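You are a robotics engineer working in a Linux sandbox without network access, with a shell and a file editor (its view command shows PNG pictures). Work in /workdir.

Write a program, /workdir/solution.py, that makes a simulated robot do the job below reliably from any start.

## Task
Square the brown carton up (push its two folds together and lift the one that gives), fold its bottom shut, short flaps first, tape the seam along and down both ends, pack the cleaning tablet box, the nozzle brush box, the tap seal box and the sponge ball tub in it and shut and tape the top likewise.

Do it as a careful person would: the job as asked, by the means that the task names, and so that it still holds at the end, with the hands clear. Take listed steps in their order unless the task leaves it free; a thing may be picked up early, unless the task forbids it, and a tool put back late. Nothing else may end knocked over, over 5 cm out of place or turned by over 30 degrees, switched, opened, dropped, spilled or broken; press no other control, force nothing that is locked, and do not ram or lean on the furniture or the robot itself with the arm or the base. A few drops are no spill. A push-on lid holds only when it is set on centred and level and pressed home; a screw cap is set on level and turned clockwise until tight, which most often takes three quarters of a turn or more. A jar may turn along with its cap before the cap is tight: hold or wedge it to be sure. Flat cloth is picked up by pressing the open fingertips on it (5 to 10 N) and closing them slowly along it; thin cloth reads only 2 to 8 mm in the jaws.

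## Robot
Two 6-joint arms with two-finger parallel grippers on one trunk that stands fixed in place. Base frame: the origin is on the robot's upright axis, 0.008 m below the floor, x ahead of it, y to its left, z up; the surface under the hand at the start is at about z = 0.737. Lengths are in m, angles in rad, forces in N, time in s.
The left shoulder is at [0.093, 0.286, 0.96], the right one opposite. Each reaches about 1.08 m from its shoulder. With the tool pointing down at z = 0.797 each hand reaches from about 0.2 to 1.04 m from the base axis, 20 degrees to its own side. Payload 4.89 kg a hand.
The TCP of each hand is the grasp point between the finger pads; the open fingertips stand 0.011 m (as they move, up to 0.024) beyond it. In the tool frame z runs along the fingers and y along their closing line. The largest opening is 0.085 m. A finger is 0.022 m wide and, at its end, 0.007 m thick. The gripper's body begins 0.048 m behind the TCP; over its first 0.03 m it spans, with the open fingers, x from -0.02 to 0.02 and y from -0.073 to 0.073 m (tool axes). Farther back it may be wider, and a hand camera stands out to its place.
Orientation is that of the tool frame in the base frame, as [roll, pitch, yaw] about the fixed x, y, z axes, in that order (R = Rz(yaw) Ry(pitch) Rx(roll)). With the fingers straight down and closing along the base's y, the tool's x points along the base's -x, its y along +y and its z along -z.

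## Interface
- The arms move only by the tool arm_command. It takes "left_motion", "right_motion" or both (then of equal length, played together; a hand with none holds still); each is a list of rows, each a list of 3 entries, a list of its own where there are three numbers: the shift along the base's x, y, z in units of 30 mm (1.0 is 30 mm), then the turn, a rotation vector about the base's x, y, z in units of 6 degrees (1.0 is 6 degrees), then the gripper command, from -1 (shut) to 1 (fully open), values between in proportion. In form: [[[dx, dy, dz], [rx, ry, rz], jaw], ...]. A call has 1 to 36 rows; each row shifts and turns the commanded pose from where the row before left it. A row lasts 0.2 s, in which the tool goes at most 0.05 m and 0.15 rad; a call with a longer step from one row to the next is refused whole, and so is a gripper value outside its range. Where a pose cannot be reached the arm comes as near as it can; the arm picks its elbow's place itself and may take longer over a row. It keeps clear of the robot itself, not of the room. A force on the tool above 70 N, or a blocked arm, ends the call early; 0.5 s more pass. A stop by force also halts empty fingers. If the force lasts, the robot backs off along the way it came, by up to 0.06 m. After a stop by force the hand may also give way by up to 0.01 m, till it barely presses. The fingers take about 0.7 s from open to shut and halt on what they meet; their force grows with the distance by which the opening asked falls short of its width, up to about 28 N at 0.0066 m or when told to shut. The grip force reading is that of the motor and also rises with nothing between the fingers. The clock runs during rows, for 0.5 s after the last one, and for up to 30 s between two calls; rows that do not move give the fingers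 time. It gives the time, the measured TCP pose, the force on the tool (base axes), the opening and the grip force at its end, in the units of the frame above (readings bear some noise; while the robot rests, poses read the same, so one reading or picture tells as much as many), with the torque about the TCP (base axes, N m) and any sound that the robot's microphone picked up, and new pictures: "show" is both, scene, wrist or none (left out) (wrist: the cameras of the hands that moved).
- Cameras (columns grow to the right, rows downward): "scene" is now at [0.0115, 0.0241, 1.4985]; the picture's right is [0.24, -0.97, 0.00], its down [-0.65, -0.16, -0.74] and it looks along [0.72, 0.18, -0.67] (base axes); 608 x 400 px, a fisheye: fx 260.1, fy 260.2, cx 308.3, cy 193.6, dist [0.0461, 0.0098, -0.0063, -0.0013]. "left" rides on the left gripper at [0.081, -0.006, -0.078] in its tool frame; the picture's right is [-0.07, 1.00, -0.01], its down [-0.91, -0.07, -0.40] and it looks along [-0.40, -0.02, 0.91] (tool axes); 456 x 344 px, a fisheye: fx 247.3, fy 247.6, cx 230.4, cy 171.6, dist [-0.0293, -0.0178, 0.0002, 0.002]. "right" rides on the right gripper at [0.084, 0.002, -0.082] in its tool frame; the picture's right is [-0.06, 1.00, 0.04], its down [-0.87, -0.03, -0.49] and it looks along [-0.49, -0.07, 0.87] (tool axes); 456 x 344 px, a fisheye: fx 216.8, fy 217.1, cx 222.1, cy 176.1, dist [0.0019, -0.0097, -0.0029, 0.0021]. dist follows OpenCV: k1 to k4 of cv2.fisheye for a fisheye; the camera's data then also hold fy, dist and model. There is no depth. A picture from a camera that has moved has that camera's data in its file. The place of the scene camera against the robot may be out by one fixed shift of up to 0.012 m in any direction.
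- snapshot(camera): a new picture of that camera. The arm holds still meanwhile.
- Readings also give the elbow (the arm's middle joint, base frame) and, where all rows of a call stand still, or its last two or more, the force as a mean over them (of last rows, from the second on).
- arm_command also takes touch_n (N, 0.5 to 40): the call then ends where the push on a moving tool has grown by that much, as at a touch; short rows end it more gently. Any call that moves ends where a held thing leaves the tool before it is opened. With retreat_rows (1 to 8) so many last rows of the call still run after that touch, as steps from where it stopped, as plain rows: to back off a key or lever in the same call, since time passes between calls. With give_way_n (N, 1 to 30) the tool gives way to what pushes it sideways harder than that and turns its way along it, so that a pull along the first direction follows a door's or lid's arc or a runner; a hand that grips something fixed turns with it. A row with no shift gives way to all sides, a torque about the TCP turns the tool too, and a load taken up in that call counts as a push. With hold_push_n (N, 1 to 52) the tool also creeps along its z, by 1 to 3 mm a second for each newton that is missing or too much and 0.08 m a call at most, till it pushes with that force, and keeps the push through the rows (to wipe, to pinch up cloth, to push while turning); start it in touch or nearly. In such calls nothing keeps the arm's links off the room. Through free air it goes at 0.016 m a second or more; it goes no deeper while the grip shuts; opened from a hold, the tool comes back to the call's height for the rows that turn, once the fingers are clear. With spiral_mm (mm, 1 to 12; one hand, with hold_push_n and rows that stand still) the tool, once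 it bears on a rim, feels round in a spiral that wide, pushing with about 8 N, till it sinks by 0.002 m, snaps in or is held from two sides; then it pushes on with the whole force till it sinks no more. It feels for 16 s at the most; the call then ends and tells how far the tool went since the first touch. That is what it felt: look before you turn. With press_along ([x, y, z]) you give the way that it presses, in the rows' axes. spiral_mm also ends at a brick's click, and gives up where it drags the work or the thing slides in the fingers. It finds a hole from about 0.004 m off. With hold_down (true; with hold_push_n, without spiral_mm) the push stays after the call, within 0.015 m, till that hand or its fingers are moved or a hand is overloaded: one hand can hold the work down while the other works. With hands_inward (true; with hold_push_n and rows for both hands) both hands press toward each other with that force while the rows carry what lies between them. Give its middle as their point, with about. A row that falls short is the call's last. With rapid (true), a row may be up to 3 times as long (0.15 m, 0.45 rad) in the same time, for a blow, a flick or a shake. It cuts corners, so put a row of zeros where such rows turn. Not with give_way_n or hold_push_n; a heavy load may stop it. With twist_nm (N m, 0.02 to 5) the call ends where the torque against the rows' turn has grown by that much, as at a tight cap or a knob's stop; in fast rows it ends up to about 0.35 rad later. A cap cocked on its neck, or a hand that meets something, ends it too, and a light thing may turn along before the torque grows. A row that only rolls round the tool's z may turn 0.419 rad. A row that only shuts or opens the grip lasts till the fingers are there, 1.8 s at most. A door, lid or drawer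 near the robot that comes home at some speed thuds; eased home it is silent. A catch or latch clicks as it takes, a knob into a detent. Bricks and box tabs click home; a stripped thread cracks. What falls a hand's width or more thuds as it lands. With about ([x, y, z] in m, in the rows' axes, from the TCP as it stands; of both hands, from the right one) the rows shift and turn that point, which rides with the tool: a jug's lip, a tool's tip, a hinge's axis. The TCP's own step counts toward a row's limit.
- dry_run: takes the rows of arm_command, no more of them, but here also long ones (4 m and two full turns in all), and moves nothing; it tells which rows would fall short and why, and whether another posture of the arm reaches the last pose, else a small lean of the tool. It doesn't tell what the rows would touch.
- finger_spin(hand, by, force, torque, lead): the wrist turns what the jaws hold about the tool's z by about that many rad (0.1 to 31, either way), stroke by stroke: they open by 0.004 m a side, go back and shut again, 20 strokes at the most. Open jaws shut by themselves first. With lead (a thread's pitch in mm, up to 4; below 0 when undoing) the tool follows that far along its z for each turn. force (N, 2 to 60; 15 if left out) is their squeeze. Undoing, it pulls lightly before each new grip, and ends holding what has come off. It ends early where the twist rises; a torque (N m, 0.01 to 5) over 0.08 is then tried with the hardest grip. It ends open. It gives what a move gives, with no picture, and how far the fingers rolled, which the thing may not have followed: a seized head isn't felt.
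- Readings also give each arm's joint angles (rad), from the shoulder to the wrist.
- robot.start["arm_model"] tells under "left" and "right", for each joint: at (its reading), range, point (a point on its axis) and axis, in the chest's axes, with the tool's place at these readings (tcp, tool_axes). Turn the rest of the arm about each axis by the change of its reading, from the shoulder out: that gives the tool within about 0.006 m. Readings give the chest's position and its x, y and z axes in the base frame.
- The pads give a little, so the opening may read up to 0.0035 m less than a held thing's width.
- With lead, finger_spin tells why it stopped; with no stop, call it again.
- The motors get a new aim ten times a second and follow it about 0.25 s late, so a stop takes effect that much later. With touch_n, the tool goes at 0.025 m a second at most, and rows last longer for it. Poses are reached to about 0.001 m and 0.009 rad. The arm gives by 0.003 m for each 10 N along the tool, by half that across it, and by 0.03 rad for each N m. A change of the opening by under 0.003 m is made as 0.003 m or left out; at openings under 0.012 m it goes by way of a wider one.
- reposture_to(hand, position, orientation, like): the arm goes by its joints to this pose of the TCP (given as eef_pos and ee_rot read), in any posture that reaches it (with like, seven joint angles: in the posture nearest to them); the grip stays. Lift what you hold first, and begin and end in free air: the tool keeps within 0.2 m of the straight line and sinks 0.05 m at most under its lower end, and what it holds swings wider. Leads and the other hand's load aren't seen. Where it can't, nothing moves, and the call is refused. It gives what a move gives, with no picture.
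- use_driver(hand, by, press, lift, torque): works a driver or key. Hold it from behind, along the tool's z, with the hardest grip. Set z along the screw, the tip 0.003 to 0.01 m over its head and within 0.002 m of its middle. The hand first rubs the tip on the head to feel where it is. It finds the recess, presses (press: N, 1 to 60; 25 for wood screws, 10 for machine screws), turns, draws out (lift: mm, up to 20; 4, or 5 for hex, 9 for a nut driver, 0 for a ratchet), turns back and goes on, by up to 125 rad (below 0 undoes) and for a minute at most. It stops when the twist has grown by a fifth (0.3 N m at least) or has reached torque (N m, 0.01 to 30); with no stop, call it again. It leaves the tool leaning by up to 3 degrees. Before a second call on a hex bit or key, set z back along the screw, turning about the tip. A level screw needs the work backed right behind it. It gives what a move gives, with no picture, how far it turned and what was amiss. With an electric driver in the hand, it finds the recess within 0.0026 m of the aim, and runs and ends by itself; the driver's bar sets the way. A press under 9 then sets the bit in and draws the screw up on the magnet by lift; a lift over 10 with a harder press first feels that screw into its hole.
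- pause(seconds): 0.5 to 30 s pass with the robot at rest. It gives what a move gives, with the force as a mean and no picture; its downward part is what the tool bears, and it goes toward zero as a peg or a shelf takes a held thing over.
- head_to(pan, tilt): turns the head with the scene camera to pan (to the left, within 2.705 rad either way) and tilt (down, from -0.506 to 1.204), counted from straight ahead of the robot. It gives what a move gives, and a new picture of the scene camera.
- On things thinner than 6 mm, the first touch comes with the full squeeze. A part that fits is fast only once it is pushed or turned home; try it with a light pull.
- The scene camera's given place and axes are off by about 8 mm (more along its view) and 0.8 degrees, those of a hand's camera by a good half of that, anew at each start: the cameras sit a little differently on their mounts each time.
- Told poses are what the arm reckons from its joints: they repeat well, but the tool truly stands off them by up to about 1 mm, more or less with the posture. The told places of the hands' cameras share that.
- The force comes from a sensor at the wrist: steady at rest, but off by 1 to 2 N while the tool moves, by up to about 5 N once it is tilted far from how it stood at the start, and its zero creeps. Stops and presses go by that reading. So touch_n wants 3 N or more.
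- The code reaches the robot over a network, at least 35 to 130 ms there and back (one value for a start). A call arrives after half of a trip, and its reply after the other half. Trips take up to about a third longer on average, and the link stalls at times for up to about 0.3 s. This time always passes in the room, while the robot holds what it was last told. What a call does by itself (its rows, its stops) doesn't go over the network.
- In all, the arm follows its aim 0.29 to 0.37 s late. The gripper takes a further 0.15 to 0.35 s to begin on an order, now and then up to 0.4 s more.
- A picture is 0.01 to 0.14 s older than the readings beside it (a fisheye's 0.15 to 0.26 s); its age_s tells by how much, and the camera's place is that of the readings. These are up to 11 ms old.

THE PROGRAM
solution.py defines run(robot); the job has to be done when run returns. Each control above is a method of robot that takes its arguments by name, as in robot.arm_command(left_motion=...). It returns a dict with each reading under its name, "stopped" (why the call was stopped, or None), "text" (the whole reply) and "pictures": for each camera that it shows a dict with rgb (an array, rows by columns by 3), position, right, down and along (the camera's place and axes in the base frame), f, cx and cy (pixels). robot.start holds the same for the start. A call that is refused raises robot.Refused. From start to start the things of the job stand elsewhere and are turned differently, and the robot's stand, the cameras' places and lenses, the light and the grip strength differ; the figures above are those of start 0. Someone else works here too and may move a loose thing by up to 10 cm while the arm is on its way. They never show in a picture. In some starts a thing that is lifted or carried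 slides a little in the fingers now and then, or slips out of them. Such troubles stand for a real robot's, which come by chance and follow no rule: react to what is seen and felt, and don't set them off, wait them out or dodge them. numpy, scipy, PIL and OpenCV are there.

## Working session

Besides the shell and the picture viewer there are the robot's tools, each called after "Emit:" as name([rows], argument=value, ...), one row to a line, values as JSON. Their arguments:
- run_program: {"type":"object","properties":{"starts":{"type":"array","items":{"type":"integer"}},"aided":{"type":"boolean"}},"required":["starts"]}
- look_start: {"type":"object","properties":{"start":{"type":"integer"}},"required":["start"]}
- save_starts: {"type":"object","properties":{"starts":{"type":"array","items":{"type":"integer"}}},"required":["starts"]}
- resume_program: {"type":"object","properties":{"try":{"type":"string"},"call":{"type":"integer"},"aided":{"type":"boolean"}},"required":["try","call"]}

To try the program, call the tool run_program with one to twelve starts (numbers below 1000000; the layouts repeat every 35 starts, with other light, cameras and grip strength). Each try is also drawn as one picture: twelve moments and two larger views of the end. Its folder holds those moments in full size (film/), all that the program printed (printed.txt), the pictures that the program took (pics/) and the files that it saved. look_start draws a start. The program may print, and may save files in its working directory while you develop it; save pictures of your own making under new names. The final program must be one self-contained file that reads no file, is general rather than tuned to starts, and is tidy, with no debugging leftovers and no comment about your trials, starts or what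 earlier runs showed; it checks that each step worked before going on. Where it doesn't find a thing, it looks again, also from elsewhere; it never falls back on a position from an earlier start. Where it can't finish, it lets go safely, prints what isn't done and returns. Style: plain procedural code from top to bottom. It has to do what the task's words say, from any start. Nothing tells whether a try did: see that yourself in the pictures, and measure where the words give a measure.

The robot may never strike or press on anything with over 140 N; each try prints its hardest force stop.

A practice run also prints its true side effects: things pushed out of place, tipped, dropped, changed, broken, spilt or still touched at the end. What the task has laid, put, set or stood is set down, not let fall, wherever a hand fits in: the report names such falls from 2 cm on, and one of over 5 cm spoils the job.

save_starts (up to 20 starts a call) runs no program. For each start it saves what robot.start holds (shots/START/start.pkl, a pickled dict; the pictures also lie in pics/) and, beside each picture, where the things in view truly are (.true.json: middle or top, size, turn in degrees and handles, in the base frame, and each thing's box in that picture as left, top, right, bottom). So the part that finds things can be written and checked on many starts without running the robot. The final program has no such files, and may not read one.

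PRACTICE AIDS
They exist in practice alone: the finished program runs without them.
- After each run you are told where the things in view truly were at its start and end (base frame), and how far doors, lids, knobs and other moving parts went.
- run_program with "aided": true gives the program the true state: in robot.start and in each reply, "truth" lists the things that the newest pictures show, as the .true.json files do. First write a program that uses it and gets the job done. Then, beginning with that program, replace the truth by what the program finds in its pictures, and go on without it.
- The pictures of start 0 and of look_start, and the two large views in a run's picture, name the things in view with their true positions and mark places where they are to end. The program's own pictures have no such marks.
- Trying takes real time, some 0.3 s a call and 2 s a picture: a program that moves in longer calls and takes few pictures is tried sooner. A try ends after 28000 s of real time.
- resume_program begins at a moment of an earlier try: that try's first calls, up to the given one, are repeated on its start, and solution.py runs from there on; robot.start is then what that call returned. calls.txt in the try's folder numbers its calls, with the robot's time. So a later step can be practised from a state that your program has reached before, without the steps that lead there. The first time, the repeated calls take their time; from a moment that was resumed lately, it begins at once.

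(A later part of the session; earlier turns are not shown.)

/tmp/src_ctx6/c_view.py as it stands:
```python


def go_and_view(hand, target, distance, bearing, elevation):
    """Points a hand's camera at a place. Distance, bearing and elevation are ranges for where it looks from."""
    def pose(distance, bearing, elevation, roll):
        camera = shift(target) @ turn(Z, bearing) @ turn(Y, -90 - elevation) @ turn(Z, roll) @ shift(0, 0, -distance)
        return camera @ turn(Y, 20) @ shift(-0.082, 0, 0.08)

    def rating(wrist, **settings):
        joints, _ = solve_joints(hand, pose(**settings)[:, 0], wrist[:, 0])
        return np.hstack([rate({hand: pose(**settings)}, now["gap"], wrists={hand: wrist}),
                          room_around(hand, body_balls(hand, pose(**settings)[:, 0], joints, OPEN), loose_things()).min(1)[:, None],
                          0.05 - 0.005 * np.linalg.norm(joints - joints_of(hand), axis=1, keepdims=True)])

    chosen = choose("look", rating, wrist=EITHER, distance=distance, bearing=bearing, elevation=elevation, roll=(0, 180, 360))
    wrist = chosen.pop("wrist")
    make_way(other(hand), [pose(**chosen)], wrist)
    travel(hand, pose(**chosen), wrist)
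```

```bash
cd /workdir && cat src/b_things.py src/c_plan.py
```

```text
# ---------------------------------------------------------------- the things
# Table frame: the origin is the near right corner of its top, x runs to the back and y to the left.
# Carton frame: the origin is its middle, x runs to the fold that gives, y to the top flaps and z to the back wall.
# Lid frame: the origin is the middle of the standing carton's upper end, x runs along its length and z up.
# Gun frame: the origin is its middle, x runs to the nose and z along the roll's axle.
# A thing's model is an array of blocks, and a block is the 4x4 map of the cube from -1 to 1.

TABLE_DEPTH, TABLE_WIDTH, TABLE_HEIGHT = 0.80, 0.85, 0.731
PARTITION_LOW, PARTITION_HIGH = vec(0.285, -0.135, -0.7), vec(1.2, -0.015, 0.634)

LENGTH, WIDTH, HEIGHT, FLAP, BOARD = 0.22, 0.15, 0.101, 0.0757, 0.0035
HALF = vec(LENGTH / 2 + BOARD, HEIGHT / 2 + FLAP, WIDTH / 2 + BOARD)
SHUT = HEIGHT / 2 + BOARD
BOTTOM, TOP = -1, 1

ROLLER, GUN_HEIGHT = vec(0.1415, -0.0505, 0), 0.029
GUN_BALLS = np.array([(0.036 + 0.028 * cos(a), 0.009 + 0.028 * sin(a), 0, 0.033) for a in range(0, 360, 60)]
                     + [(x, -0.017, 0, 0.018) for x in (-0.14, -0.11, -0.08)]
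                     + [(0.135, -0.045, 0, 0.028), (0.1, -0.03, 0, 0.028)])
BOXES = {"gun": np.array([[(-0.018, -0.045, -0.029), (0.09, 0.063, 0.029)], [(0.05, -0.063, -0.029), (0.154, -0.01, 0.029)],
                          [(-0.153, -0.029, -0.029), (0, -0.005, 0.018)]]),
         "leaflet": np.array([[(0.05 * k, -0.22, 0), (0.2, 0.22, 0.09 * (k + 1))] for k in range(3)])}

SEALS, TABLETS, TUB, BRUSHES = GOODS = "tap seal box", "cleaning tablet box", "sponge ball tub", "nozzle brush box"
SIZES = {SEALS: (0.064, 0.048, 0.026), TABLETS: (0.096, 0.052, 0.032), TUB: (0.049, 0.049, 0.036), BRUSHES: (0.124, 0.036, 0.026)}


def flaps(end, long):
    """Where two opposite flaps are among the carton's folds: the angle between its walls, then how far each flap is shut."""
    return 1 + 4 * (end == TOP) + 2 * long + np.arange(2)


def carton_boards(angles):
    """The four walls and the eight flaps as boxes: their frames, their low corners and their high corners."""
    slant = WIDTH / 2 * vec(cos(angles[0]), 0, sin(angles[0]))
    walls = (shift(np.array([-LENGTH / 2 * X, LENGTH / 2 * X, -slant, slant])) @ turn(Y, vec(-angles[0], 180 - angles[0], 180, 0))
             @ shift(0, 0, BOARD / 2))
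    half = np.repeat([(WIDTH, HEIGHT - 2 * BOARD, BOARD), (LENGTH, HEIGHT, BOARD)], 2, 0) / 2
    hinges = [walls @ turn(Z, 90 - 90 * end) @ shift(half * Y) @ turn(X, -angles[flaps(end, False)[0]:][:4]) for end in (BOTTOM, TOP)]
    wide = half * (X + Z) - BOARD * X
    return np.concatenate([walls, *hinges]), np.concatenate([-half, -wide, -wide]), np.concatenate([half, *[wide + FLAP * Y] * 2])


def blocks(frames, lows, highs):
    lows, highs = np.atleast_2d(lows, highs)
    return frames @ shift((lows + highs) / 2) * np.insert((highs - lows) / 2, 3, 1, 1)[:, None]


def drum(x, y, radius, bottom, top):
    half = radius * vec(0.997, 0.1313, 0)
    return blocks(shift(x, y, 0) @ turn(Z, np.arange(0, 180, 15)), bottom * Z - half, top * Z + half)


def corners(model):
    return apply(model, 2 * np.array(list(np.ndindex(2, 2, 2))) - 1)


def model_of(name, shape):
    """The blocks of a thing in its own frame. Its shape is the carton's folds, or half the size of one of the goods."""
    if name == "carton":
        return blocks(*carton_boards(shape))
    if name == "leaflet":
        return blocks(turn(Y, 29.5), (0, -0.21, 0), (0.002, 0.21, 0.307))
    if name == "gun":
        return np.concatenate([drum(0.036, 0.01, 0.053, -0.023, 0.025), drum(0.036, 0.01, 0.038, 0, 0.026),
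                               blocks(np.eye(4), (-0.152, -0.027, -0.014), (-0.0225, -0.007, 0.015))])
    if name == TUB:
        radius, _, top = shape
        return np.concatenate([drum(0, 0, radius, top - 0.008, top), drum(0, 0, 0.79 * radius, 0, top + 0.0008),
                               drum(0, 0, radius - 0.004, -top, top - 0.004)])
    return blocks(np.eye(4), -shape, shape)


def note(name, pose):
    """Notes where a thing is, and the boxes that it fills."""
    points = corners(model_of(name, now["shapes"][name]))
    now["things"][name] = pose, BOXES.get(name, [(points.min((0, 1)), points.max((0, 1)))])


def folds(which):
    return now["shapes"]["carton"][which]


def with_folds(which, angle):
    angles = now["shapes"]["carton"].copy()
    angles[which] = angle
    return angles


def note_folds(which, angle):
    now["shapes"]["carton"] = with_folds(which, angle)
    note("carton", place_of("carton"))


def place_of(name):
    return now["things"][name][0]


def on_table(x, y, yaw, height=0.0):
    return now["table"] @ shift(x, y, height) @ turn(Z, yaw)


def table_place(name):
    """Where a thing is in the table frame: x, y, yaw and height."""
    pose = inverse(now["table"]) @ place_of(name)
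    return pose[0, 3], pose[1, 3], heading(pose[:3, 0]), pose[2, 3]


def lid_frame():
    pose = place_of("carton")
    return frame(pose[:3, 3] + SHUT * Z, Z, pose[:3, 0] * np.sign(pose[:3, 0] @ now["stand"][:3, 0]))


def shut_box(lid, top=0.0):
    return lid, vec(-HALF[0], -HALF[2], -HALF[1] - SHUT), vec(HALF[0], HALF[2], top)


def lies_near(pose, goal, distance, degrees):
    offset, rotation = step_between(pose, goal)
    return np.linalg.norm(offset) < distance and np.linalg.norm(rotation) < math.radians(degrees)


# ---------------------------------------------------------------- keeping clear

ARM_BALLS, HAND_BALLS = 36, 13
ROOM_WANTED, ROOM_NEEDED = 0.04, 0.01
EITHER = (-1, 1, 1)


def hand_balls(gap):
    """Balls that cover the gripper and its camera, in the tool frame: rows of x, y, z and radius."""
    tip, half = fingertip(gap), gap / 2
    side = [(half + 0.002, tip - 0.009, 0.009), (half + 0.004, tip - 0.026, 0.011), (half + 0.014, tip - 0.05, 0.018),
            (0.05 + 0.1 * gap, -0.065 - 0.2 * gap, 0.016), (0.034 + 0.3 * gap, -0.048 - 0.15 * gap, 0.016)]
    return np.array([(0, sign * y, z, r) for y, z, r in side for sign in (1, -1)]
                    + [(0, 0, -0.088, 0.04), (0.086, 0, -0.09, 0.024), (0.055, 0, -0.105, 0.015)])


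def fingertip(gap):
    """How far the fingertips stand beyond the TCP at this opening."""
    return math.sqrt(0.05715 ** 2 - (gap / 2 - 0.0054) ** 2) - 0.0327


def body_balls(hand, poses, joints, gap, load=None):
    """The balls of arm, hand and load; a load is its pose in the tool frame and its own balls."""
    parts = [(poses, hand_balls(gap))] + ([(poses @ load[0], load[1])] if load else [])
    middles, radii = zip(arm_balls(hand, joints), *[(apply(pose, balls[:, :3]), balls[:, 3]) for pose, balls in parts])
    return np.concatenate(middles, 1), np.concatenate(radii)


def furniture():
    """The fixed things as boxes: frame, low corner, high corner."""
    table = now["table"]
    return [(table, vec(0, 0, -0.05), vec(TABLE_DEPTH, TABLE_WIDTH, 0)),
            (table, PARTITION_LOW, PARTITION_HIGH),
            (table, vec(-2, TABLE_WIDTH + 0.02, -1), vec(2, 2, 2)),
            (np.eye(4), vec(-0.1, -0.55, 0.7), vec(0.165, 0.55, 0.795)),
            (np.eye(4), vec(-0.2, -0.08, 0.7), vec(-0.045, 0.08, 1.58)),
            (np.eye(4), vec(-0.15, -0.09, 1.465), vec(0.04, 0.09, 1.6))]


@contextmanager
def leaving_out(*names):
    """For a while these things, which the hands are to touch, are obstacles to the arms alone."""
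    before = now["left out"]
    now["left out"] = before + names
    try:
        yield
    finally:
        now["left out"] = before


def other(hand):
    return HANDS[hand == "left"]


def hand_on(side):
    return HANDS[int(side > 0)]


def standing_balls(hand):
    middles, radii = body_balls(hand, measured(hand)[None], joints_of(hand)[None], now["gap"][hand], now["load"][hand])
    return middles[0], radii


def loose_things(left_out=False):
    return [(pose, *box) for name, (pose, boxes) in now["things"].items() if (name in now["left out"]) == left_out for box in boxes]


def ball_distance(first, second):
    """For each posture, the distance of each ball of one set to the nearest of another."""
    (a, a_radii), (b, b_radii) = first, second
    squares = (a ** 2).sum(-1)[..., None] + (b ** 2).sum(-1)[..., None, :] - 2 * a @ np.swapaxes(b, -1, -2)
    return (np.sqrt(np.abs(squares)) - b_radii).min(-1) - a_radii


def room_around(hand, balls, boxes):
    """For each posture, the distance of each ball to the boxes and to its own arm."""
    middles, radii = balls
    foot = np.broadcast_to((ARM_FOOT - np.outer([0, 0.1], Z)) * mirror_of(hand), (len(middles), 2, 3))
    trunk = np.concatenate([foot, middles[:, :20]], 1), np.concatenate([[0.07, 0.07], radii[:20]]) + 0.012
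    room = np.min([box_distance(middles, *box) for box in boxes], 0) - radii
    room[:, 35:] = np.minimum(room[:, 35:], ball_distance((middles[:, 35:], radii[35:]), trunk))
    return room


def clearance(hand, joints, boxes, neighbour):
    balls = body_balls(hand, tool_poses(hand, joints), joints, now["gap"][hand], now["load"][hand])
    return np.minimum(room_around(hand, balls, boxes), ball_distance(balls, neighbour))


def rate(routes, gaps, loads=None, work=()):
    """The room to spare (m) at each moment of many candidate motions; routes hold the poses by candidate and moment.

    A hand may come closer to the things on the table than its arm, and its fingertips may touch table and work."""
    spare, balls = {}, {}
    shape = np.broadcast_shapes(*[route.shape[:-2] for route in routes.values()])

    def listed(pose, *rest):
        return np.broadcast_to(pose, shape + (4, 4)).reshape(-1, 4, 4), *rest

    work = [listed(*box) for box in work]
    loads = {hand: listed(*load) for hand, load in (loads or {}).items()}
    for hand, route in routes.items():
        poses, = listed(route)
        joints, reach = solve_joints(hand, poses)
        middles, radii = balls[hand] = body_balls(hand, poses, joints, gaps[hand], loads.get(hand))
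        of_arm = np.arange(len(radii)) < ARM_BALLS
        blunt = (radii > 0.012) & (np.arange(len(radii)) < ARM_BALLS + HAND_BALLS)
        to_things = np.min([box_distance(middles, *box) for box in loose_things()], 0) - radii
        for box in loose_things(left_out=True):
            to_things[:, :27] = np.minimum(to_things[:, :27], box_distance(middles[:, :27], *box) - radii[:27])
        to_work = np.min([box_distance(middles, *box) for box in [furniture()[0], *work]], 0) - radii
        spare[hand, "room"] = room_around(hand, balls[hand], furniture()[1:]).min(1)
        spare[hand, "shoulder"] = ball_distance(balls[hand], (ARM_FOOT[None] * mirror_of(other(hand)), 0.17)).min(1)
        spare[hand, "things"] = ROOM_NEEDED + np.where(of_arm, to_things - 0.005, 2.5 * to_things).min(1)
        spare[hand, "work"] = ROOM_NEEDED + np.where(of_arm, 1.5 * to_work, 3 * to_work + 0.009)[:, blunt].min(1)
        spare[hand, "reach"] = ROOM_NEEDED + 1.5 * reach
        spare[hand, "joints"] = ROOM_NEEDED + 0.25 * np.minimum(joints - JOINT_LOW, JOINT_HIGH - joints).min(1)
        leaps = np.abs(np.diff(joints.reshape(shape + (6,)), axis=1, prepend=joints[::shape[1], None])).max(-1)
        spare[hand, "leaps"] = 0.2 * (2 - leaps.ravel())
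    if len(balls) == 2:
        spare["both", "arms"] = ball_distance(*balls.values()).min(1) + 0.005
    now["spare"] = now.get("spare", [])[-5:] + [spare]
    return np.min(list(spare.values()), 0).reshape(shape)


def rate_either(side, route, gap):
    """Rates a motion of one hand, the left or the right one by the sign of side."""
    return np.where(side < 0, *[rate({hand: route}, {hand: gap}) for hand in HANDS])


def search(rating, **ranges):
    """The settings that leave most room, and that room. Each is (least, best liked, most), or EITHER for a sign.

    The rating takes each setting as a column of candidates."""
    low, liked, high = np.array(list(ranges.values()), float).T
    signs = np.array([span is EITHER for span in ranges.values()])
    chance = np.random.default_rng(0)

    def judge(tries):
        tries = np.where(signs, np.where(tries < 0, -1, 1), np.clip(tries, low, high))
        spare = rating(**{name: tries[:, [k]] for k, name in enumerate(ranges)})
        short = np.maximum(ROOM_WANTED - spare, 0)
        return tries, short.max(1) + short.mean(1) + 0.003 * (((tries - liked) / (high - low)) ** 2).sum(1), spare.min(1)

    tries, costs, spare = judge(np.vstack([liked, chance.uniform(low, high, (70 * len(low), len(low)))]))
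    for _ in range(5 + len(low)):
        best = costs.argsort()[:20]
        tries, costs, spare = tries[best], costs[best], spare[best]
        parent, a, b = chance.integers(0, [[10], [20], [20]], (3, 80))
        new = judge(tries[parent] + 0.55 * (tries[a] - tries[b]) + chance.normal(0, 0.03, (80, len(low))) * (high - low))
        tries, costs, spare = (np.concatenate(pair) for pair in zip((tries, costs, spare), new))
    return dict(zip(ranges, tries[costs.argmin()])), spare[costs.argmin()]


def choose(what, rating, **ranges):
    chosen, spare = search(rating, **ranges)
    if spare < ROOM_NEEDED:
        raise RuntimeError(f"there is no room to {what}")
    return chosen


def joint_line(a, b):
    count = math.ceil(np.abs((b - a) * vec(1, 1, 0.7, 0.45, 0.45, 0.3)).max() / 0.035)
    return np.linspace(a, b, count + 2)


def find_way(hand, start, goal, boxes, margin):
    """A chain of postures from start to goal that keeps the margin (two random trees, then short cuts), or None."""
    neighbour = standing_balls(other(hand))
    ends = np.array([start, goal])
    room = clearance(hand, ends, boxes, neighbour) - 0.003
    spare = np.where(np.arange(room.shape[1]) < ARM_BALLS, room[:, :ARM_BALLS].min(1)[:, None], room.min(1)[:, None])
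    if spare[1, 0] < 0:
        return None

    def free(a, b):
        line = joint_line(a, b)
        needed = (spare + 0.06 * np.abs(line[:, None] - ends).max(-1, keepdims=True)).min(1)
        slopes = np.cumsum(line[:, 1:4] * vec(1, 1, -1), 1) + vec(0, 0, np.pi / 2)
        return ((np.sin(slopes) @ vec(UPPER_ARM, FOREARM, WRIST_AHEAD) > 0.07).all()
                and (clearance(hand, line, boxes, neighbour) > np.minimum(needed, margin)).all())

    if free(start, goal):
        return [start, goal]
    chance = np.random.default_rng(0)
    low, high = JOINT_LOW + 0.1, JOINT_HIGH - 0.1
    low[2] = 0.4
    trees = [[[start]], [[goal]]]
    for attempt in range(1200):
        spread = 0.6 + attempt / 600
        target = chance.uniform(np.maximum(ends.min(0) - spread, low), np.minimum(ends.max(0) + spread, high))
        grown, waiting = trees[attempt % 2], trees[1 - attempt % 2]
        branch = min(grown, key=lambda chain: np.linalg.norm(chain[-1] - target))
        target = branch[-1] + (target - branch[-1]) * min(1, chance.uniform(0.3, 1) / np.linalg.norm(target - branch[-1]))
        if not free(branch[-1], target):
            continue
        grown.append(branch + [target])
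        partner = min(waiting, key=lambda chain: np.linalg.norm(chain[-1] - target))
        if free(target, partner[-1]):
            chain = (grown[-1] + partner[::-1])[::1 - 2 * (attempt % 2)]
            for _ in range(25):
                chain = [p for a, b in zip(chain, chain[1:]) for p in (a, (a + b) / 2)] + [goal] if len(chain) < 6 else chain
                first, last = sorted(chance.choice(len(chain), 2, replace=False))
                if free(chain[first], chain[last]):
                    chain = chain[:first + 1] + chain[last:]
            return chain
    return None


def travel(hand, pose, speed=0.24, spin=0.7):
    """Takes the hand to a pose through free air, round everything that is known."""
    start = joints_of(hand)
    goal, reach = solve_joints(hand, pose[None])
    if reach[0] < 0 or (goal < JOINT_LOW).any() or (goal > JOINT_HIGH).any():
        raise RuntimeError(f"the {hand} hand cannot reach where it has to go")
    boxes = furniture() + loose_things()
    chain = find_way(hand, start, goal[0], boxes, 0.035) or find_way(hand, start, goal[0], boxes, 0.018)
    if chain is None:
        raise RuntimeError(f"the {hand} hand has no free way to where it has to go")
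    postures = np.vstack([joint_line(a, b)[1:] for a, b in zip(chain, chain[1:])])
    play({hand: tool_poses(hand, postures)}, speed, spin)


def make_way(hand, poses):
    """Takes a hand that is not needed away from the table's middle and from these poses of the other hand."""
    def pose(azimuth, radius, height):
        return (shift(ARM_FOOT * mirror_of(hand)) @ turn(Z, SIDE[hand] * azimuth) @ shift(radius, 0, height)
                @ frame((0, 0, 0), -Z, SIDE[hand] * Y))

    def rating(parked):
        bench = (now["table"], vec(-0.1, 0.2, 0), vec(0.4, 0.65, 0.5))
        balls = body_balls(hand, parked[:, 0], solve_joints(hand, parked[:, 0])[0], now["gap"][hand])
        apart = ball_distance(balls, (middles.reshape(-1, 3), np.tile(radii, len(poses)))).min(1, keepdims=True)
        return np.hstack([0.005 + 0.35 * apart, rate({hand: parked}, now["gap"], work=[bench])])

    poses = np.array(poses)
    middles, radii = body_balls(other(hand), poses, solve_joints(other(hand), poses)[0], OPEN)
    if rating(aim(hand)[None, None]).min() < 0.03:
        travel(hand, pose(**choose("make way", lambda **settings: rating(pose(**settings)),
                                   azimuth=(-70, -10, 75), radius=(0.3, 0.36, 0.5), height=(0.05, 0.2, 0.42))))


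def travel_both(goals):
    """Takes both hands to their poses, first the one whose goal the other arm is farther from."""
    def room(hand):
        joints, _ = solve_joints(hand, goals[hand][None])
        return ball_distance(body_balls(hand, goals[hand][None], joints, now["gap"][hand]), standing_balls(other(hand))).min()

    first = max(HANDS, key=room)
    if room(first) < 0.025:
        make_way(other(first), [goals[first]])
    travel(first, goals[first])
    travel(other(first), goals[other(first)])
```

```bash
cd /workdir && cat src/c_see.py src/c_track.py src/c_view.py
```

```text
# ---------------------------------------------------------------- cameras

CAMERAS = ("scene", *HANDS)


def prepared(camera, picture):
    """A picture with its camera's pose as told, its colours as logarithms and the balls of the arms as they stand."""
    balls = [body_balls(hand, measured(hand)[None], joints_of(hand)[None], opening(hand)) for hand in HANDS]
    return dict(picture, camera=camera, told=frame(picture["position"], picture["along"], vec(*picture["right"])),
                tones=np.log(cv2.GaussianBlur(picture["rgb"] + np.float32(12), (0, 0), 0.7)),
                balls=(np.vstack([middles[0] for middles, _ in balls]), np.hstack([radii for _, radii in balls])))


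def take_pictures(*cameras):
    now["reading"] = now["robot"].pause(seconds=0.5)
    return [prepared(camera, now["robot"].snapshot(camera=camera)["pictures"][camera]) for camera in cameras]


def into_camera(picture):
    return inverse(picture["told"] @ now["mounts"][picture["camera"]])


def project(picture, points):
    """The pixels of points given in the camera's frame, and which of them lie in the picture."""
    radius = np.hypot(points[..., 0], points[..., 1]) + 1e-12
    angle = np.arctan2(radius, points[..., 2])
    bent = angle * np.polyval([*picture["dist"][::-1], 1], np.minimum(angle, 1.3) ** 2)
    pixels = points[..., :2] * (bent / radius)[..., None] * (picture["f"], picture["fy"]) + (picture["cx"], picture["cy"])
    size = vec(*picture["rgb"].shape[1::-1])
    return pixels.astype(np.float32), ((pixels > 1) & (pixels < size - 2)).all(-1) & (bent * picture["f"] < 0.485 * size[0])


def sample(picture, image, points):
    """What an image made from the picture shows at a 2D array of points in the camera's frame, and which of them it shows."""
    pixels, inside = project(picture, points)
    return cv2.remap(image, pixels, None, cv2.INTER_LINEAR, borderMode=cv2.BORDER_REPLICATE), inside


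def in_sight(picture, points):
    """Which points, given in the camera's frame, lie in the picture and not behind an arm."""
    middles, radii = apply(into_camera(picture), picture["balls"][0]), picture["balls"][1] + 0.004
    distance, along = np.linalg.norm(middles, axis=1), unit(points) @ middles.T
    hidden = (distance ** 2 - along ** 2 < radii ** 2) & (along > 0.05) & (along - radii < np.linalg.norm(points, axis=-1)[..., None])
    return project(picture, points)[1] & ~hidden.any(-1)


# ---------------------------------------------------------------- fitting models to the edges in pictures

EDGE_AXIS, _, _, EDGE_RANK = np.array(list(np.ndindex(3, 2, 2, 24))).T
EDGE_POINTS = 2 * np.array([np.roll([(0.5 + 0.618 * rank) % 1, a, b], axis) for axis, a, b, rank in np.ndindex(3, 2, 2, 24)]) - 1
SCAN = 60  # So many pixels to each side of a model's edge are searched.


def cast(model, rays):
    """For rays from the origin: the block that each meets first, how far away that is, and the normal there."""
    back, each = inverse(model), np.arange(len(rays))
    pace = back[:, :3, :3] @ rays.T + 1e-12
    enter = (-np.sign(pace) - back[:, :3, 3:]) / pace
    first = enter.max(1)
    depth = np.where((first > 0) & (first < (enter + 2 / np.abs(pace)).min(1)), first, 9)
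    which = depth.argmin(0)
    return np.where(depth.min(0) < 9, which, -1), depth.min(0), unit(back[which, enter[which, :, each].argmax(1), :3])


def outline(model, scenery, spacing):
    """The points on a model's edges that look like edges from the origin, and that the scenery does not hide.

    For each: its block, its place on the cube, the direction across the edge, and on which side (1, -1 or 0) the table shows,
    which is the scenery's first block."""
    owner, k = np.nonzero(spacing * (EDGE_RANK + 0.5) < 2 * np.linalg.norm(model[:, :3, :3], axis=1)[:, EDGE_AXIS])
    spots = np.insert(EDGE_POINTS[k], 3, 1, 1)[..., None]
    points = (model[owner] @ spots)[:, :3, 0]
    across = unit(np.cross(points, model[owner, :3, EDGE_AXIS[k]]))
    rays = [unit(points + side * 0.0002 * across) for side in (1, -1)]
    which, depth, normal = zip(*[cast(np.concatenate([model, scenery]), side) for side in rays])
    step = ((rays[0] * depth[0][:, None] - rays[1] * depth[1][:, None]) * normal[0]).sum(1)
    seen = (((np.abs(step) > 0.0007) | (np.abs((normal[0] * normal[1]).sum(1)) < 0.9))
            & (np.abs(np.minimum(*depth) - np.linalg.norm(points, axis=1)) < 0.003))
    return owner[seen], spots[seen], across[seen], (1 * (which[0] == len(model)) - (which[1] == len(model)))[seen]


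def edge_clues(picture, models, scenery):
    """Scans the picture across the edges of the first model. The others are that model with each of its values nudged.

    For each point: how far the nudges move it, the size of a pixel, its weight, and for each pixel of its scan
    the place and the clearness (0 to 1) of the nearest edge."""
    owner, spots, across, table_side = outline(models[0], into_camera(picture) @ scenery, 0.008)
    points = (models[:, owner] @ spots)[..., :3, 0]
    seen = in_sight(picture, points[0])
    if not seen.any():
        return None
    (points, *nudged), across, table_side = points[:, seen], across[seen], table_side[seen]
    pixel = np.linalg.norm(points, axis=1, keepdims=True) / picture["f"]
    line = points[:, None] + np.arange(-SCAN - 2, SCAN + 3)[:, None] * (pixel * across)[:, None]
    aside = (pixel * np.cross(unit(points), across))[:, None]
    tones, inside = zip(*[sample(picture, picture["tones"], line + k * aside) for k in (-2, 0, 2)])
    change = np.gradient(np.mean(tones, 0), axis=1)
    slope = np.linalg.norm(change, axis=-1)
    before, middle, after = slope[:, 1:-3], slope[:, 2:-2], slope[:, 3:-1]
    likely = np.all(inside, 0) & ((table_side[:, None, None] * change).max(-1) >= 0) & (slope > 0.03)
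    peaks = likely[:, 2:-2] & (middle > before) & (middle >= after)
    places = np.arange(-SCAN, SCAN + 1) + (after - before) / np.where(peaks, 4 * middle - 2 * (before + after), 1)
    nearest = tuple(distance_transform_edt(~peaks, sampling=(1000, 1), return_distances=False, return_indices=True))
    clearness = (middle ** 2 / (middle ** 2 + 0.06 ** 2))[nearest] * peaks.any(1, keepdims=True)
    return ((nudged - points) * across).sum(-1).T / pixel, pixel[:, 0], 0.4 + 0.6 * np.abs(table_side), places[nearest], clearness


def fit(pictures, as_seen, spreads, scenery):
    """Finds the values, each about its spread from zero at the most, for which a model's edges lie on those in the pictures.

    as_seen gives the model in the frame of a picture's camera.
    Returns the values and, for each, the share of the edges it depends on that the pictures bear out."""
    chance, count = np.random.default_rng(0), len(spreads)
    values, nudges = np.zeros(count), 0.01 * np.eye(count + 1, count, -1)
    for scatter, share in ((2, 1), (2, 1), (2, 0.35), (1, 0.35), (0.1, 1)):
        clues = [edge_clues(picture, np.array([as_seen(v * spreads, picture) for v in values + nudges]), scenery) for picture in pictures]
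        if not any(clues):
            return values * spreads, np.zeros(count)
        moves, pixel, weight, places, clearness = map(np.concatenate, zip(*filter(None, clues)))
        slopes, trust = 100 * moves, 0.2 * weight / (0.4 + (0.0007 / pixel) ** 2)
        tries = np.clip(150000 // len(pixel), 60, 500), count
        steps = chance.normal(0, np.linspace([0], [scatter], tries[0]), tries) * (chance.random(tries) < share)
        for slack in (0.006, 0.004, 0.003, 0.002, 0.0015, 0.001, 0.001):
            offsets = steps @ slopes.T
            at = np.arange(len(pixel)), np.clip(np.rint(offsets), -SCAN, SCAN).astype(int) + SCAN
            misses = places[at] - offsets
            agreement = clearness[at] * np.exp(-0.5 * misses ** 2 / (1 + (slack / pixel) ** 2))
            pull = (agreement * trust * misses) @ slopes - steps - values
            steps += np.linalg.solve(((agreement * trust)[:, None] * slopes.T) @ slopes + np.eye(count), pull[..., None])[..., 0]
        best = (agreement @ weight - ((steps + values) ** 2).sum(1)).argmax()
        values = values + steps[best]
    bearing = np.abs(slopes) * pixel[:, None]
    bearing *= weight[:, None] / (bearing.max(0) + 1e-9)
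    return values * spreads, agreement[best] @ bearing / (bearing.sum(0) + 1)


# ---------------------------------------------------------------- seeing the things

BORNE_OUT = 0.5
# Red over green and green over blue, as logarithms and against the table top.
COLOURS = {"grey": (0.02, 0.01), "olive": (-0.02, 0.27), "brown": (0.16, 0.22), "orange": (0.42, 0.45), "yellow": (0.1, 0.58),
           "red": (0.6, 0.03), "blue": (-0.25, -0.4), "green": (-0.45, 0.27)}
PAINTS = {"carton": ("brown", "orange"), "gun": ("orange", "red"),
          SEALS: ("red",), TABLETS: ("blue",), TUB: ("yellow",), BRUSHES: ("green",)}
CELL = 0.005
TABLE_GRID = np.stack(np.meshgrid(np.arange(-0.12, 0.7, CELL), np.arange(-0.05, TABLE_WIDTH, CELL), [0.0]), -1)[:, :, 0]


def room_model(table):
    return blocks(table, [(0, 0, -0.002), PARTITION_LOW], [(TABLE_DEPTH, TABLE_WIDTH, 0), PARTITION_HIGH])


def scenery_for(name):
    """The blocks of the room and of all things but this one."""
    poses = {thing: place_of(thing) for thing in now["things"]}
    if now["held"]:
        poses[now["held"]["name"]] = measured(now["held"]["hand"]) @ now["load"][now["held"]["hand"]][0]
    return np.concatenate([room_model(now["table"])]
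                          + [pose @ model_of(thing, now["shapes"][thing]) for thing, pose in poses.items() if thing != name])


def slid(pose, values):
    """A pose shifted over the table, along and across its x axis, by two values and turned on the spot by a third."""
    level = frame(pose[:3, 3], Z, pose[:3, 0])
    return level @ shift(*values[:2], 0) @ turn(Z, values[2]) @ inverse(level) @ pose


def nudge(values):
    return stepped(np.eye(4), values[:3], values[3:6])


def varied(name, pose, shape, values):
    """A thing that rests on the table, slid by three values and changed in shape by the others: its pose, shape and model."""
    pose = slid(pose, values)
    shape = shape * (1 + values[[3, 3, -1]]) if name in GOODS else shape + values[3:]
    model = model_of(name, shape)
    pose[2, 3] += now["table"][2, 3] - (pose[2, 3] - GUN_HEIGHT if name == "gun" else corners(pose @ model)[..., 2].min())
    return pose, shape, pose @ model


def track(name, pictures, guesses, needed=BORNE_OUT):
    """Fits a thing from each guess at its pose and shape, and notes the best fit. Returns whether the pictures bear it out."""
    def fit_from(pose, shape):
        spreads = np.r_[0.012, 0.012, 0 if name == TUB else 6, [0.04] * (1 + (name == TUB)) if name in GOODS else 0 * shape]
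        if name == "carton":
            spreads[3] = 5 * (shape[0] > 10)
            spreads[3 + flaps(np.sign(pose[2, 1]), False)[0]:][:4] = 5 * (abs(pose[2, 1]) > 0.5)
        values, support = fit(pictures, lambda v, picture: into_camera(picture) @ varied(name, pose, shape, v)[2], spreads, scenery)
        values[3:] *= support[3:] > 0.6 * BORNE_OUT
        as_expected = (pose * expected)[:3, :3].sum() / 4 + (shape == now["shapes"][name]).all()
        return support[spreads > 0].mean() + 0.02 * as_expected, support[:2].min(), *varied(name, pose, shape, values)[:2]

    scenery = scenery_for(name)
    expected = place_of(name) if name in now["things"] else np.eye(4)
    _, support, pose, shape = max((fit_from(*guess) for guess in guesses), key=lambda found: found[0])
    now["support"] = support
    seen = support > needed * (0.7 if lies_near(pose, expected, 0.006, 2) else 1)
    if seen:
        now["shapes"][name] = shape
        note(name, pose)
    return seen


def colour_map(name, pictures, heights):
    """For each cell of the table, how much of the space above it the pictures show in a thing's colours."""
    shown, seen = 0.0, 1.0
    for picture in pictures:
        top, *layers = [apply(into_camera(picture) @ now["table"], TABLE_GRID + height * Z) for height in (0, *heights)]
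        tones = sample(picture, picture["tones"], top)[0][in_sight(picture, top) & (TABLE_GRID >= 0).all(-1)]
        if len(tones) < 1000:
            continue
        hues = -np.diff(picture["tones"] - np.median(tones[tones.sum(1) >= np.median(tones.sum(1))], 0))
        nearest = np.argmin([np.linalg.norm(hues - hue, axis=-1) for hue in COLOURS.values()], 0)
        painted = np.isin(list(COLOURS), PAINTS[name])[nearest].astype(np.float32)
        for pixels, inside in zip(*project(picture, corners(into_camera(picture) @ scenery_for(name)[2:]))):
            if inside.any():
                cv2.fillConvexPoly(painted, cv2.convexHull(np.rint(pixels).astype(np.int32)), 0)
        for layer in layers:
            visible = in_sight(picture, layer)
            shown, seen = shown + visible * (sample(picture, painted, layer)[0] - 0.2), seen + visible
    return shown / seen


def locate(name, pictures, rest, shape):
    """Guesses at where a thing that rests in this way is: where its footprint best covers its colours, for a few headings."""
    points = corners(rest @ model_of(name, shape))
    evidence = colour_map(name, pictures, np.ptp(points[..., 2]) * vec(0.2, 0.5, 0.8))
    reach, found = round(np.linalg.norm(points, axis=-1).max() / CELL) + 5, []
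    for yaw in range(0, 360, 6):
        footprint = np.zeros((2 * reach + 1,) * 2)
        for block in apply(turn(Z, yaw), points)[..., :2]:
            cv2.fillConvexPoly(footprint, cv2.convexHull(np.rint(block / CELL + reach).astype(np.int32)), 1)
        rim = cv2.dilate(footprint, np.ones((9, 9))) - footprint
        cover = cv2.filter2D(evidence, -1, footprint / footprint.sum() - 0.5 * rim / rim.sum(), borderType=cv2.BORDER_REPLICATE)
        found.append((cover.max(), *TABLE_GRID.reshape(-1, 3)[cover.argmax(), :2], yaw))
    guesses = []
    while len(guesses) < 4:
        _, x, y, yaw = max(found)
        guesses.append((on_table(x, y, yaw) @ rest, shape))
        found = [place for place in found if abs(wrap(place[3] - yaw)) > 15]
    return guesses


def find(name, pictures):
    """Looks for a thing all over the table. Returns whether it was found."""
    shape = now["shapes"][name]
    rests = turn(X, [0, 90, -90] if name == "carton" and shape[0] > 10 else [0])
    return track(name, pictures, [guess for rest in rests for guess in locate(name, pictures, rest, shape)])


# ---------------------------------------------------------------- the room and the cameras' mounts

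def likely_poses(pictures, model, origin, xs, ys, yaws):
    """The few poses, out of a grid of them, at which a model's edges best follow edges in the pictures."""
    places = np.stack(np.meshgrid(xs, ys, [0.0]), -1).reshape(-1, 3)
    scores = np.zeros((len(yaws), len(places)))
    for picture in pictures:
        smooth, view = cv2.GaussianBlur(picture["tones"], (0, 0), 2.5), into_camera(picture) @ origin
        for row, yaw in enumerate(yaws):
            seen = view @ shift(places.mean(0)) @ turn(Z, yaw) @ model
            owner, spots, across, _ = outline(seen, seen[:0], 0.02)
            points = (seen[owner] @ spots)[:, :3, 0] + ((places - places.mean(0)) @ view[:3, :3].T)[:, None]
            pixel = np.linalg.norm(points, axis=-1, keepdims=True) / picture["f"]
            here, inside = sample(picture, smooth, points)
            steep, flat = (np.linalg.norm(sample(picture, smooth, points + pixel * way)[0] - here, axis=-1)
                           for way in (across, np.cross(unit(points), across)))
            scores[row] += (inside * np.maximum(steep - 2 * flat, 0) / (steep + 0.015)).sum(1)
    return [origin @ shift(places[scores[row].argmax()]) @ turn(Z, yaws[row]) for row in np.argsort(-scores.max(1))[:5]]


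def fit_table(pictures, guesses):
    """Fits the table and the partition beside it, and notes the best fit."""
    def fit_from(guess):
        values, support = fit(pictures, lambda v, picture: into_camera(picture) @ room_model(slid(guess, v)),
                              vec(0.015, 0.015, 1.5), np.zeros((0, 4, 4)))
        return support.mean(), slid(guess, values)

    now["support"], now["table"] = max(map(fit_from, guesses), key=lambda found: found[0])


def find_table(pictures):
    fit_table(pictures, likely_poses(pictures, room_model(np.eye(4)), shift(0, 0, TABLE_HEIGHT),
                                     np.arange(0.05, 0.55, 0.02), np.arange(-0.55, 0.15, 0.02), np.arange(-80, 20, 2.5)))


def find_leaflet(pictures):
    """The leaflet is as light as the table, so a faint outline has to do."""
    poses = likely_poses(pictures, model_of("leaflet", None), now["table"],
                         np.arange(0.35, 0.68, 0.01), np.arange(0.2, 0.65, 0.01), np.arange(-33, 34, 3))
    track("leaflet", pictures, [(pose, vec()) for pose in poses], BORNE_OUT / 2)


def calibrate(pictures, cameras, height_spread=0.0):
    """Fits how these cameras sit on their mounts, together with the flat carton's place, its way round and its height."""
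    def mounts(values):
        return {**now["mounts"], **{camera: nudge(values[6 * k + 4:]) for k, camera in enumerate(cameras)}}

    def carton(values):
        return shift(0, 0, values[3]) @ slid(place_of("carton"), values)

    def as_seen(values, picture):
        return inverse(picture["told"] @ mounts(values)[picture["camera"]]) @ carton(values) @ model

    def fit_from(values):
        for scale, free in ((2, 0), (1, 1), (0.5, 1)):
            spreads = np.r_[scale * vec(0.008, 0.008, 1.5, height_spread), free * mount_spreads]
            change, support = fit(pictures, lambda v, picture: as_seen(values + v, picture), spreads, room_model(now["table"] @ shift(0, 0, -0.03)))
            values = values + change
        return support[4:].mean(), support[4:].reshape(-1, 6).mean(1).min(), values

    model = model_of("carton", now["shapes"]["carton"])
    mount_spreads = np.repeat([(0.01, 0.011) if camera == "scene" else (0.005, 0.006) for camera in cameras], 3)
    fits = [fit_from(np.r_[0, 0, yaw, 0, 0 * mount_spreads]) for yaw in (0, 180)]
    now["support"] = [np.round(found[:2], 2) for found in fits]
    _, weakest, values = max(fits, key=lambda found: found[0])
    if weakest < BORNE_OUT:
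        raise RuntimeError("the pictures do not agree on the carton")
    now["mounts"], now["table"] = mounts(values), shift(0, 0, values[3]) @ now["table"]
    note("carton", carton(values))


# ---------------------------------------------------------------- looking

def go_and_view(hands, target, **ranges):
    """Points the camera of one of these hands at a place. Returns that hand.

    The ranges are for the distance, bearing and elevation that it looks from, and for the way that the hand faces."""
    def pose(distance, bearing, elevation, facing):
        camera = shift(target) @ turn(Z, bearing) @ turn(Y, -90 - elevation) @ turn(Z, bearing - facing) @ shift(0, 0, -distance)
        return camera @ turn(Y, 20) @ shift(-0.082, 0, 0.08)

    def rating(hand, poses):
        joints, _ = solve_joints(hand, poses[:, 0])
        room = room_around(hand, body_balls(hand, poses[:, 0], joints, OPEN), loose_things()).min(1, keepdims=True)
        return np.hstack([rate({hand: poses}, now["gap"]), room - 0.015,
                          0.05 - 0.005 * np.linalg.norm(joints - joints_of(hand), axis=1, keepdims=True)])

    plans = {hand: search(lambda **settings: rating(hand, pose(**settings)), **ranges) for hand in hands}
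    hand = max(hands, key=lambda hand: plans[hand][1])
    chosen, spare = plans[hand]
    if spare < ROOM_NEEDED:
        raise RuntimeError("there is no room to take a look")
    make_way(other(hand), [pose(**chosen)])
    travel(hand, pose(**chosen))
    return hand


def feel_table():
    """Finds the table's height by touching the flat carton on it."""
    height = table_place("carton")[3]

    def route(spin):
        return fingertips_at(shift(apply(place_of("carton"), vec(0.02, 0, height))) @ shift(0, 0, vec(0.06, 0.02, -0.025)), 0, 0, spin)

    now["gap"]["left"] = 0
    with leaving_out("carton"):
        poses = route(**choose("touch the carton", lambda spin: rate({"left": route(spin)[:, :2]}, now["gap"]), spin=(-180, 0, 180)))
    poses = arrive("carton", {"left": poses})["left"]
    play({"left": poses[:2]}, speed=0.05)
    free = feel("left")
    if not play({"left": poses[2:]}, speed=0.007, touch_n=4):
        raise RuntimeError("the left hand does not meet the carton")
    press("left", -Z, 4, 0.0003, free, 0.006)
    rise = shift(0, 0, measured("left")[2, 3] - fingertip(0) - 2 * height - now["table"][2, 3])
    now["table"] = rise @ now["table"]
    note("carton", rise @ place_of("carton"))
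    play({"left": poses[:1]}, speed=0.08)


def survey():
    """Finds the table, the cameras' true places and all the things."""
    find_table(take_pictures("scene"))
    sight = apply(now["table"], vec(0.2, TABLE_WIDTH / 2, 0)) - now["robot"].start["pictures"]["scene"]["position"]
    now["robot"].head_to(pan=math.atan2(sight[1], sight[0]), tilt=min(math.asin(-unit(sight)[2]), 1.1))
    now["things"] = {"leaflet": (on_table(0.6, 0.42, 0), [(vec(-0.2, -0.33, 0), vec(0.15, 0.33, 0.27))])}
    if not find("carton", take_pictures("scene")):
        search_for("carton")
    pictures = []
    for hand in HANDS:
        for facing, distance in ((-110, 0.27), (0, 0.42), (110, 0.27)):
            facing = SIDE[hand] * (facing - 90)
            go_and_view([hand], place_of("carton")[:3, 3], distance=distance + vec(-0.05, 0, 0.05), elevation=(55, 65, 85),
                        bearing=facing + vec(90, 180, 270), facing=facing + vec(-30, 0, 30))
            pictures += take_pictures(hand)
        if hand == "left":
            calibrate(pictures + take_pictures("scene"), ("scene", "left"), 0.006)
            feel_table()
    pictures += clear_view()
    calibrate(pictures, CAMERAS)
    fit_table(pictures, [now["table"]])
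    find_leaflet(pictures)
    for name in ("gun", *GOODS):
        if not find(name, pictures):
            search_for(name)
    now["gun's place"] = table_place("gun")[:3]


def clear_view():
    """Takes both hands off the table. Returns a picture of the scene."""
    for hand in HANDS:
        make_way(hand, [aim(other(hand))])
    return take_pictures("scene")


def search_for(name):
    """Looks for a thing with the scene camera and a hand's: where its colours show, and then from all over the table."""
    for spot in (None, (0.2, 0.6), (0.2, 0.25), (0.35, 0.6), (0.35, 0.25)):
        pictures = clear_view()
        evidence = cv2.GaussianBlur(colour_map(name, pictures, [0.015]), (0, 0), 4 if name in GOODS else 10)
        x, y = spot or np.clip(TABLE_GRID.reshape(-1, 3)[evidence.argmax(), :2], (0.05, 0.15), (0.35, 0.7))
        hand = go_and_view(HANDS, apply(now["table"], vec(x, y, 0)), distance=(0.38 if name == "carton" else 0.25, 0.38, 0.5),
                           elevation=(50, 75, 90), bearing=(0, 180, 360), facing=(-180, 0, 180))
        if find(name, pictures + take_pictures(hand)):
            return
    raise RuntimeError(f"the {name} is nowhere to be seen")


def see(name, *shapes):
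    """Sees anew where a thing is and what shape it has, which may also be about one of these."""
    near = [hand for hand in HANDS if np.linalg.norm(aim(hand)[:3, 3] - place_of(name)[:3, 3]) < 0.4]
    if not track(name, take_pictures("scene", *near), [(place_of(name), shape) for shape in (now["shapes"][name], *shapes)]):
        if now["held"]:
            raise RuntimeError(f"the {name} has moved")
        search_for(name)


def see_off_table(name, pose, hand):
    """Where a thing is that should be at this pose near a hand, or None if it is not there."""
    model = model_of(name, now["shapes"][name])
    values, support = fit(take_pictures(hand), lambda v, picture: into_camera(picture) @ pose @ nudge(v) @ model,
                          np.repeat([0.005, 0.05], 3), scenery_for(name))
    now["support"] = support[:2].min()
    return pose @ nudge(values) if support[:2].min() > 0.7 * BORNE_OUT else None
```

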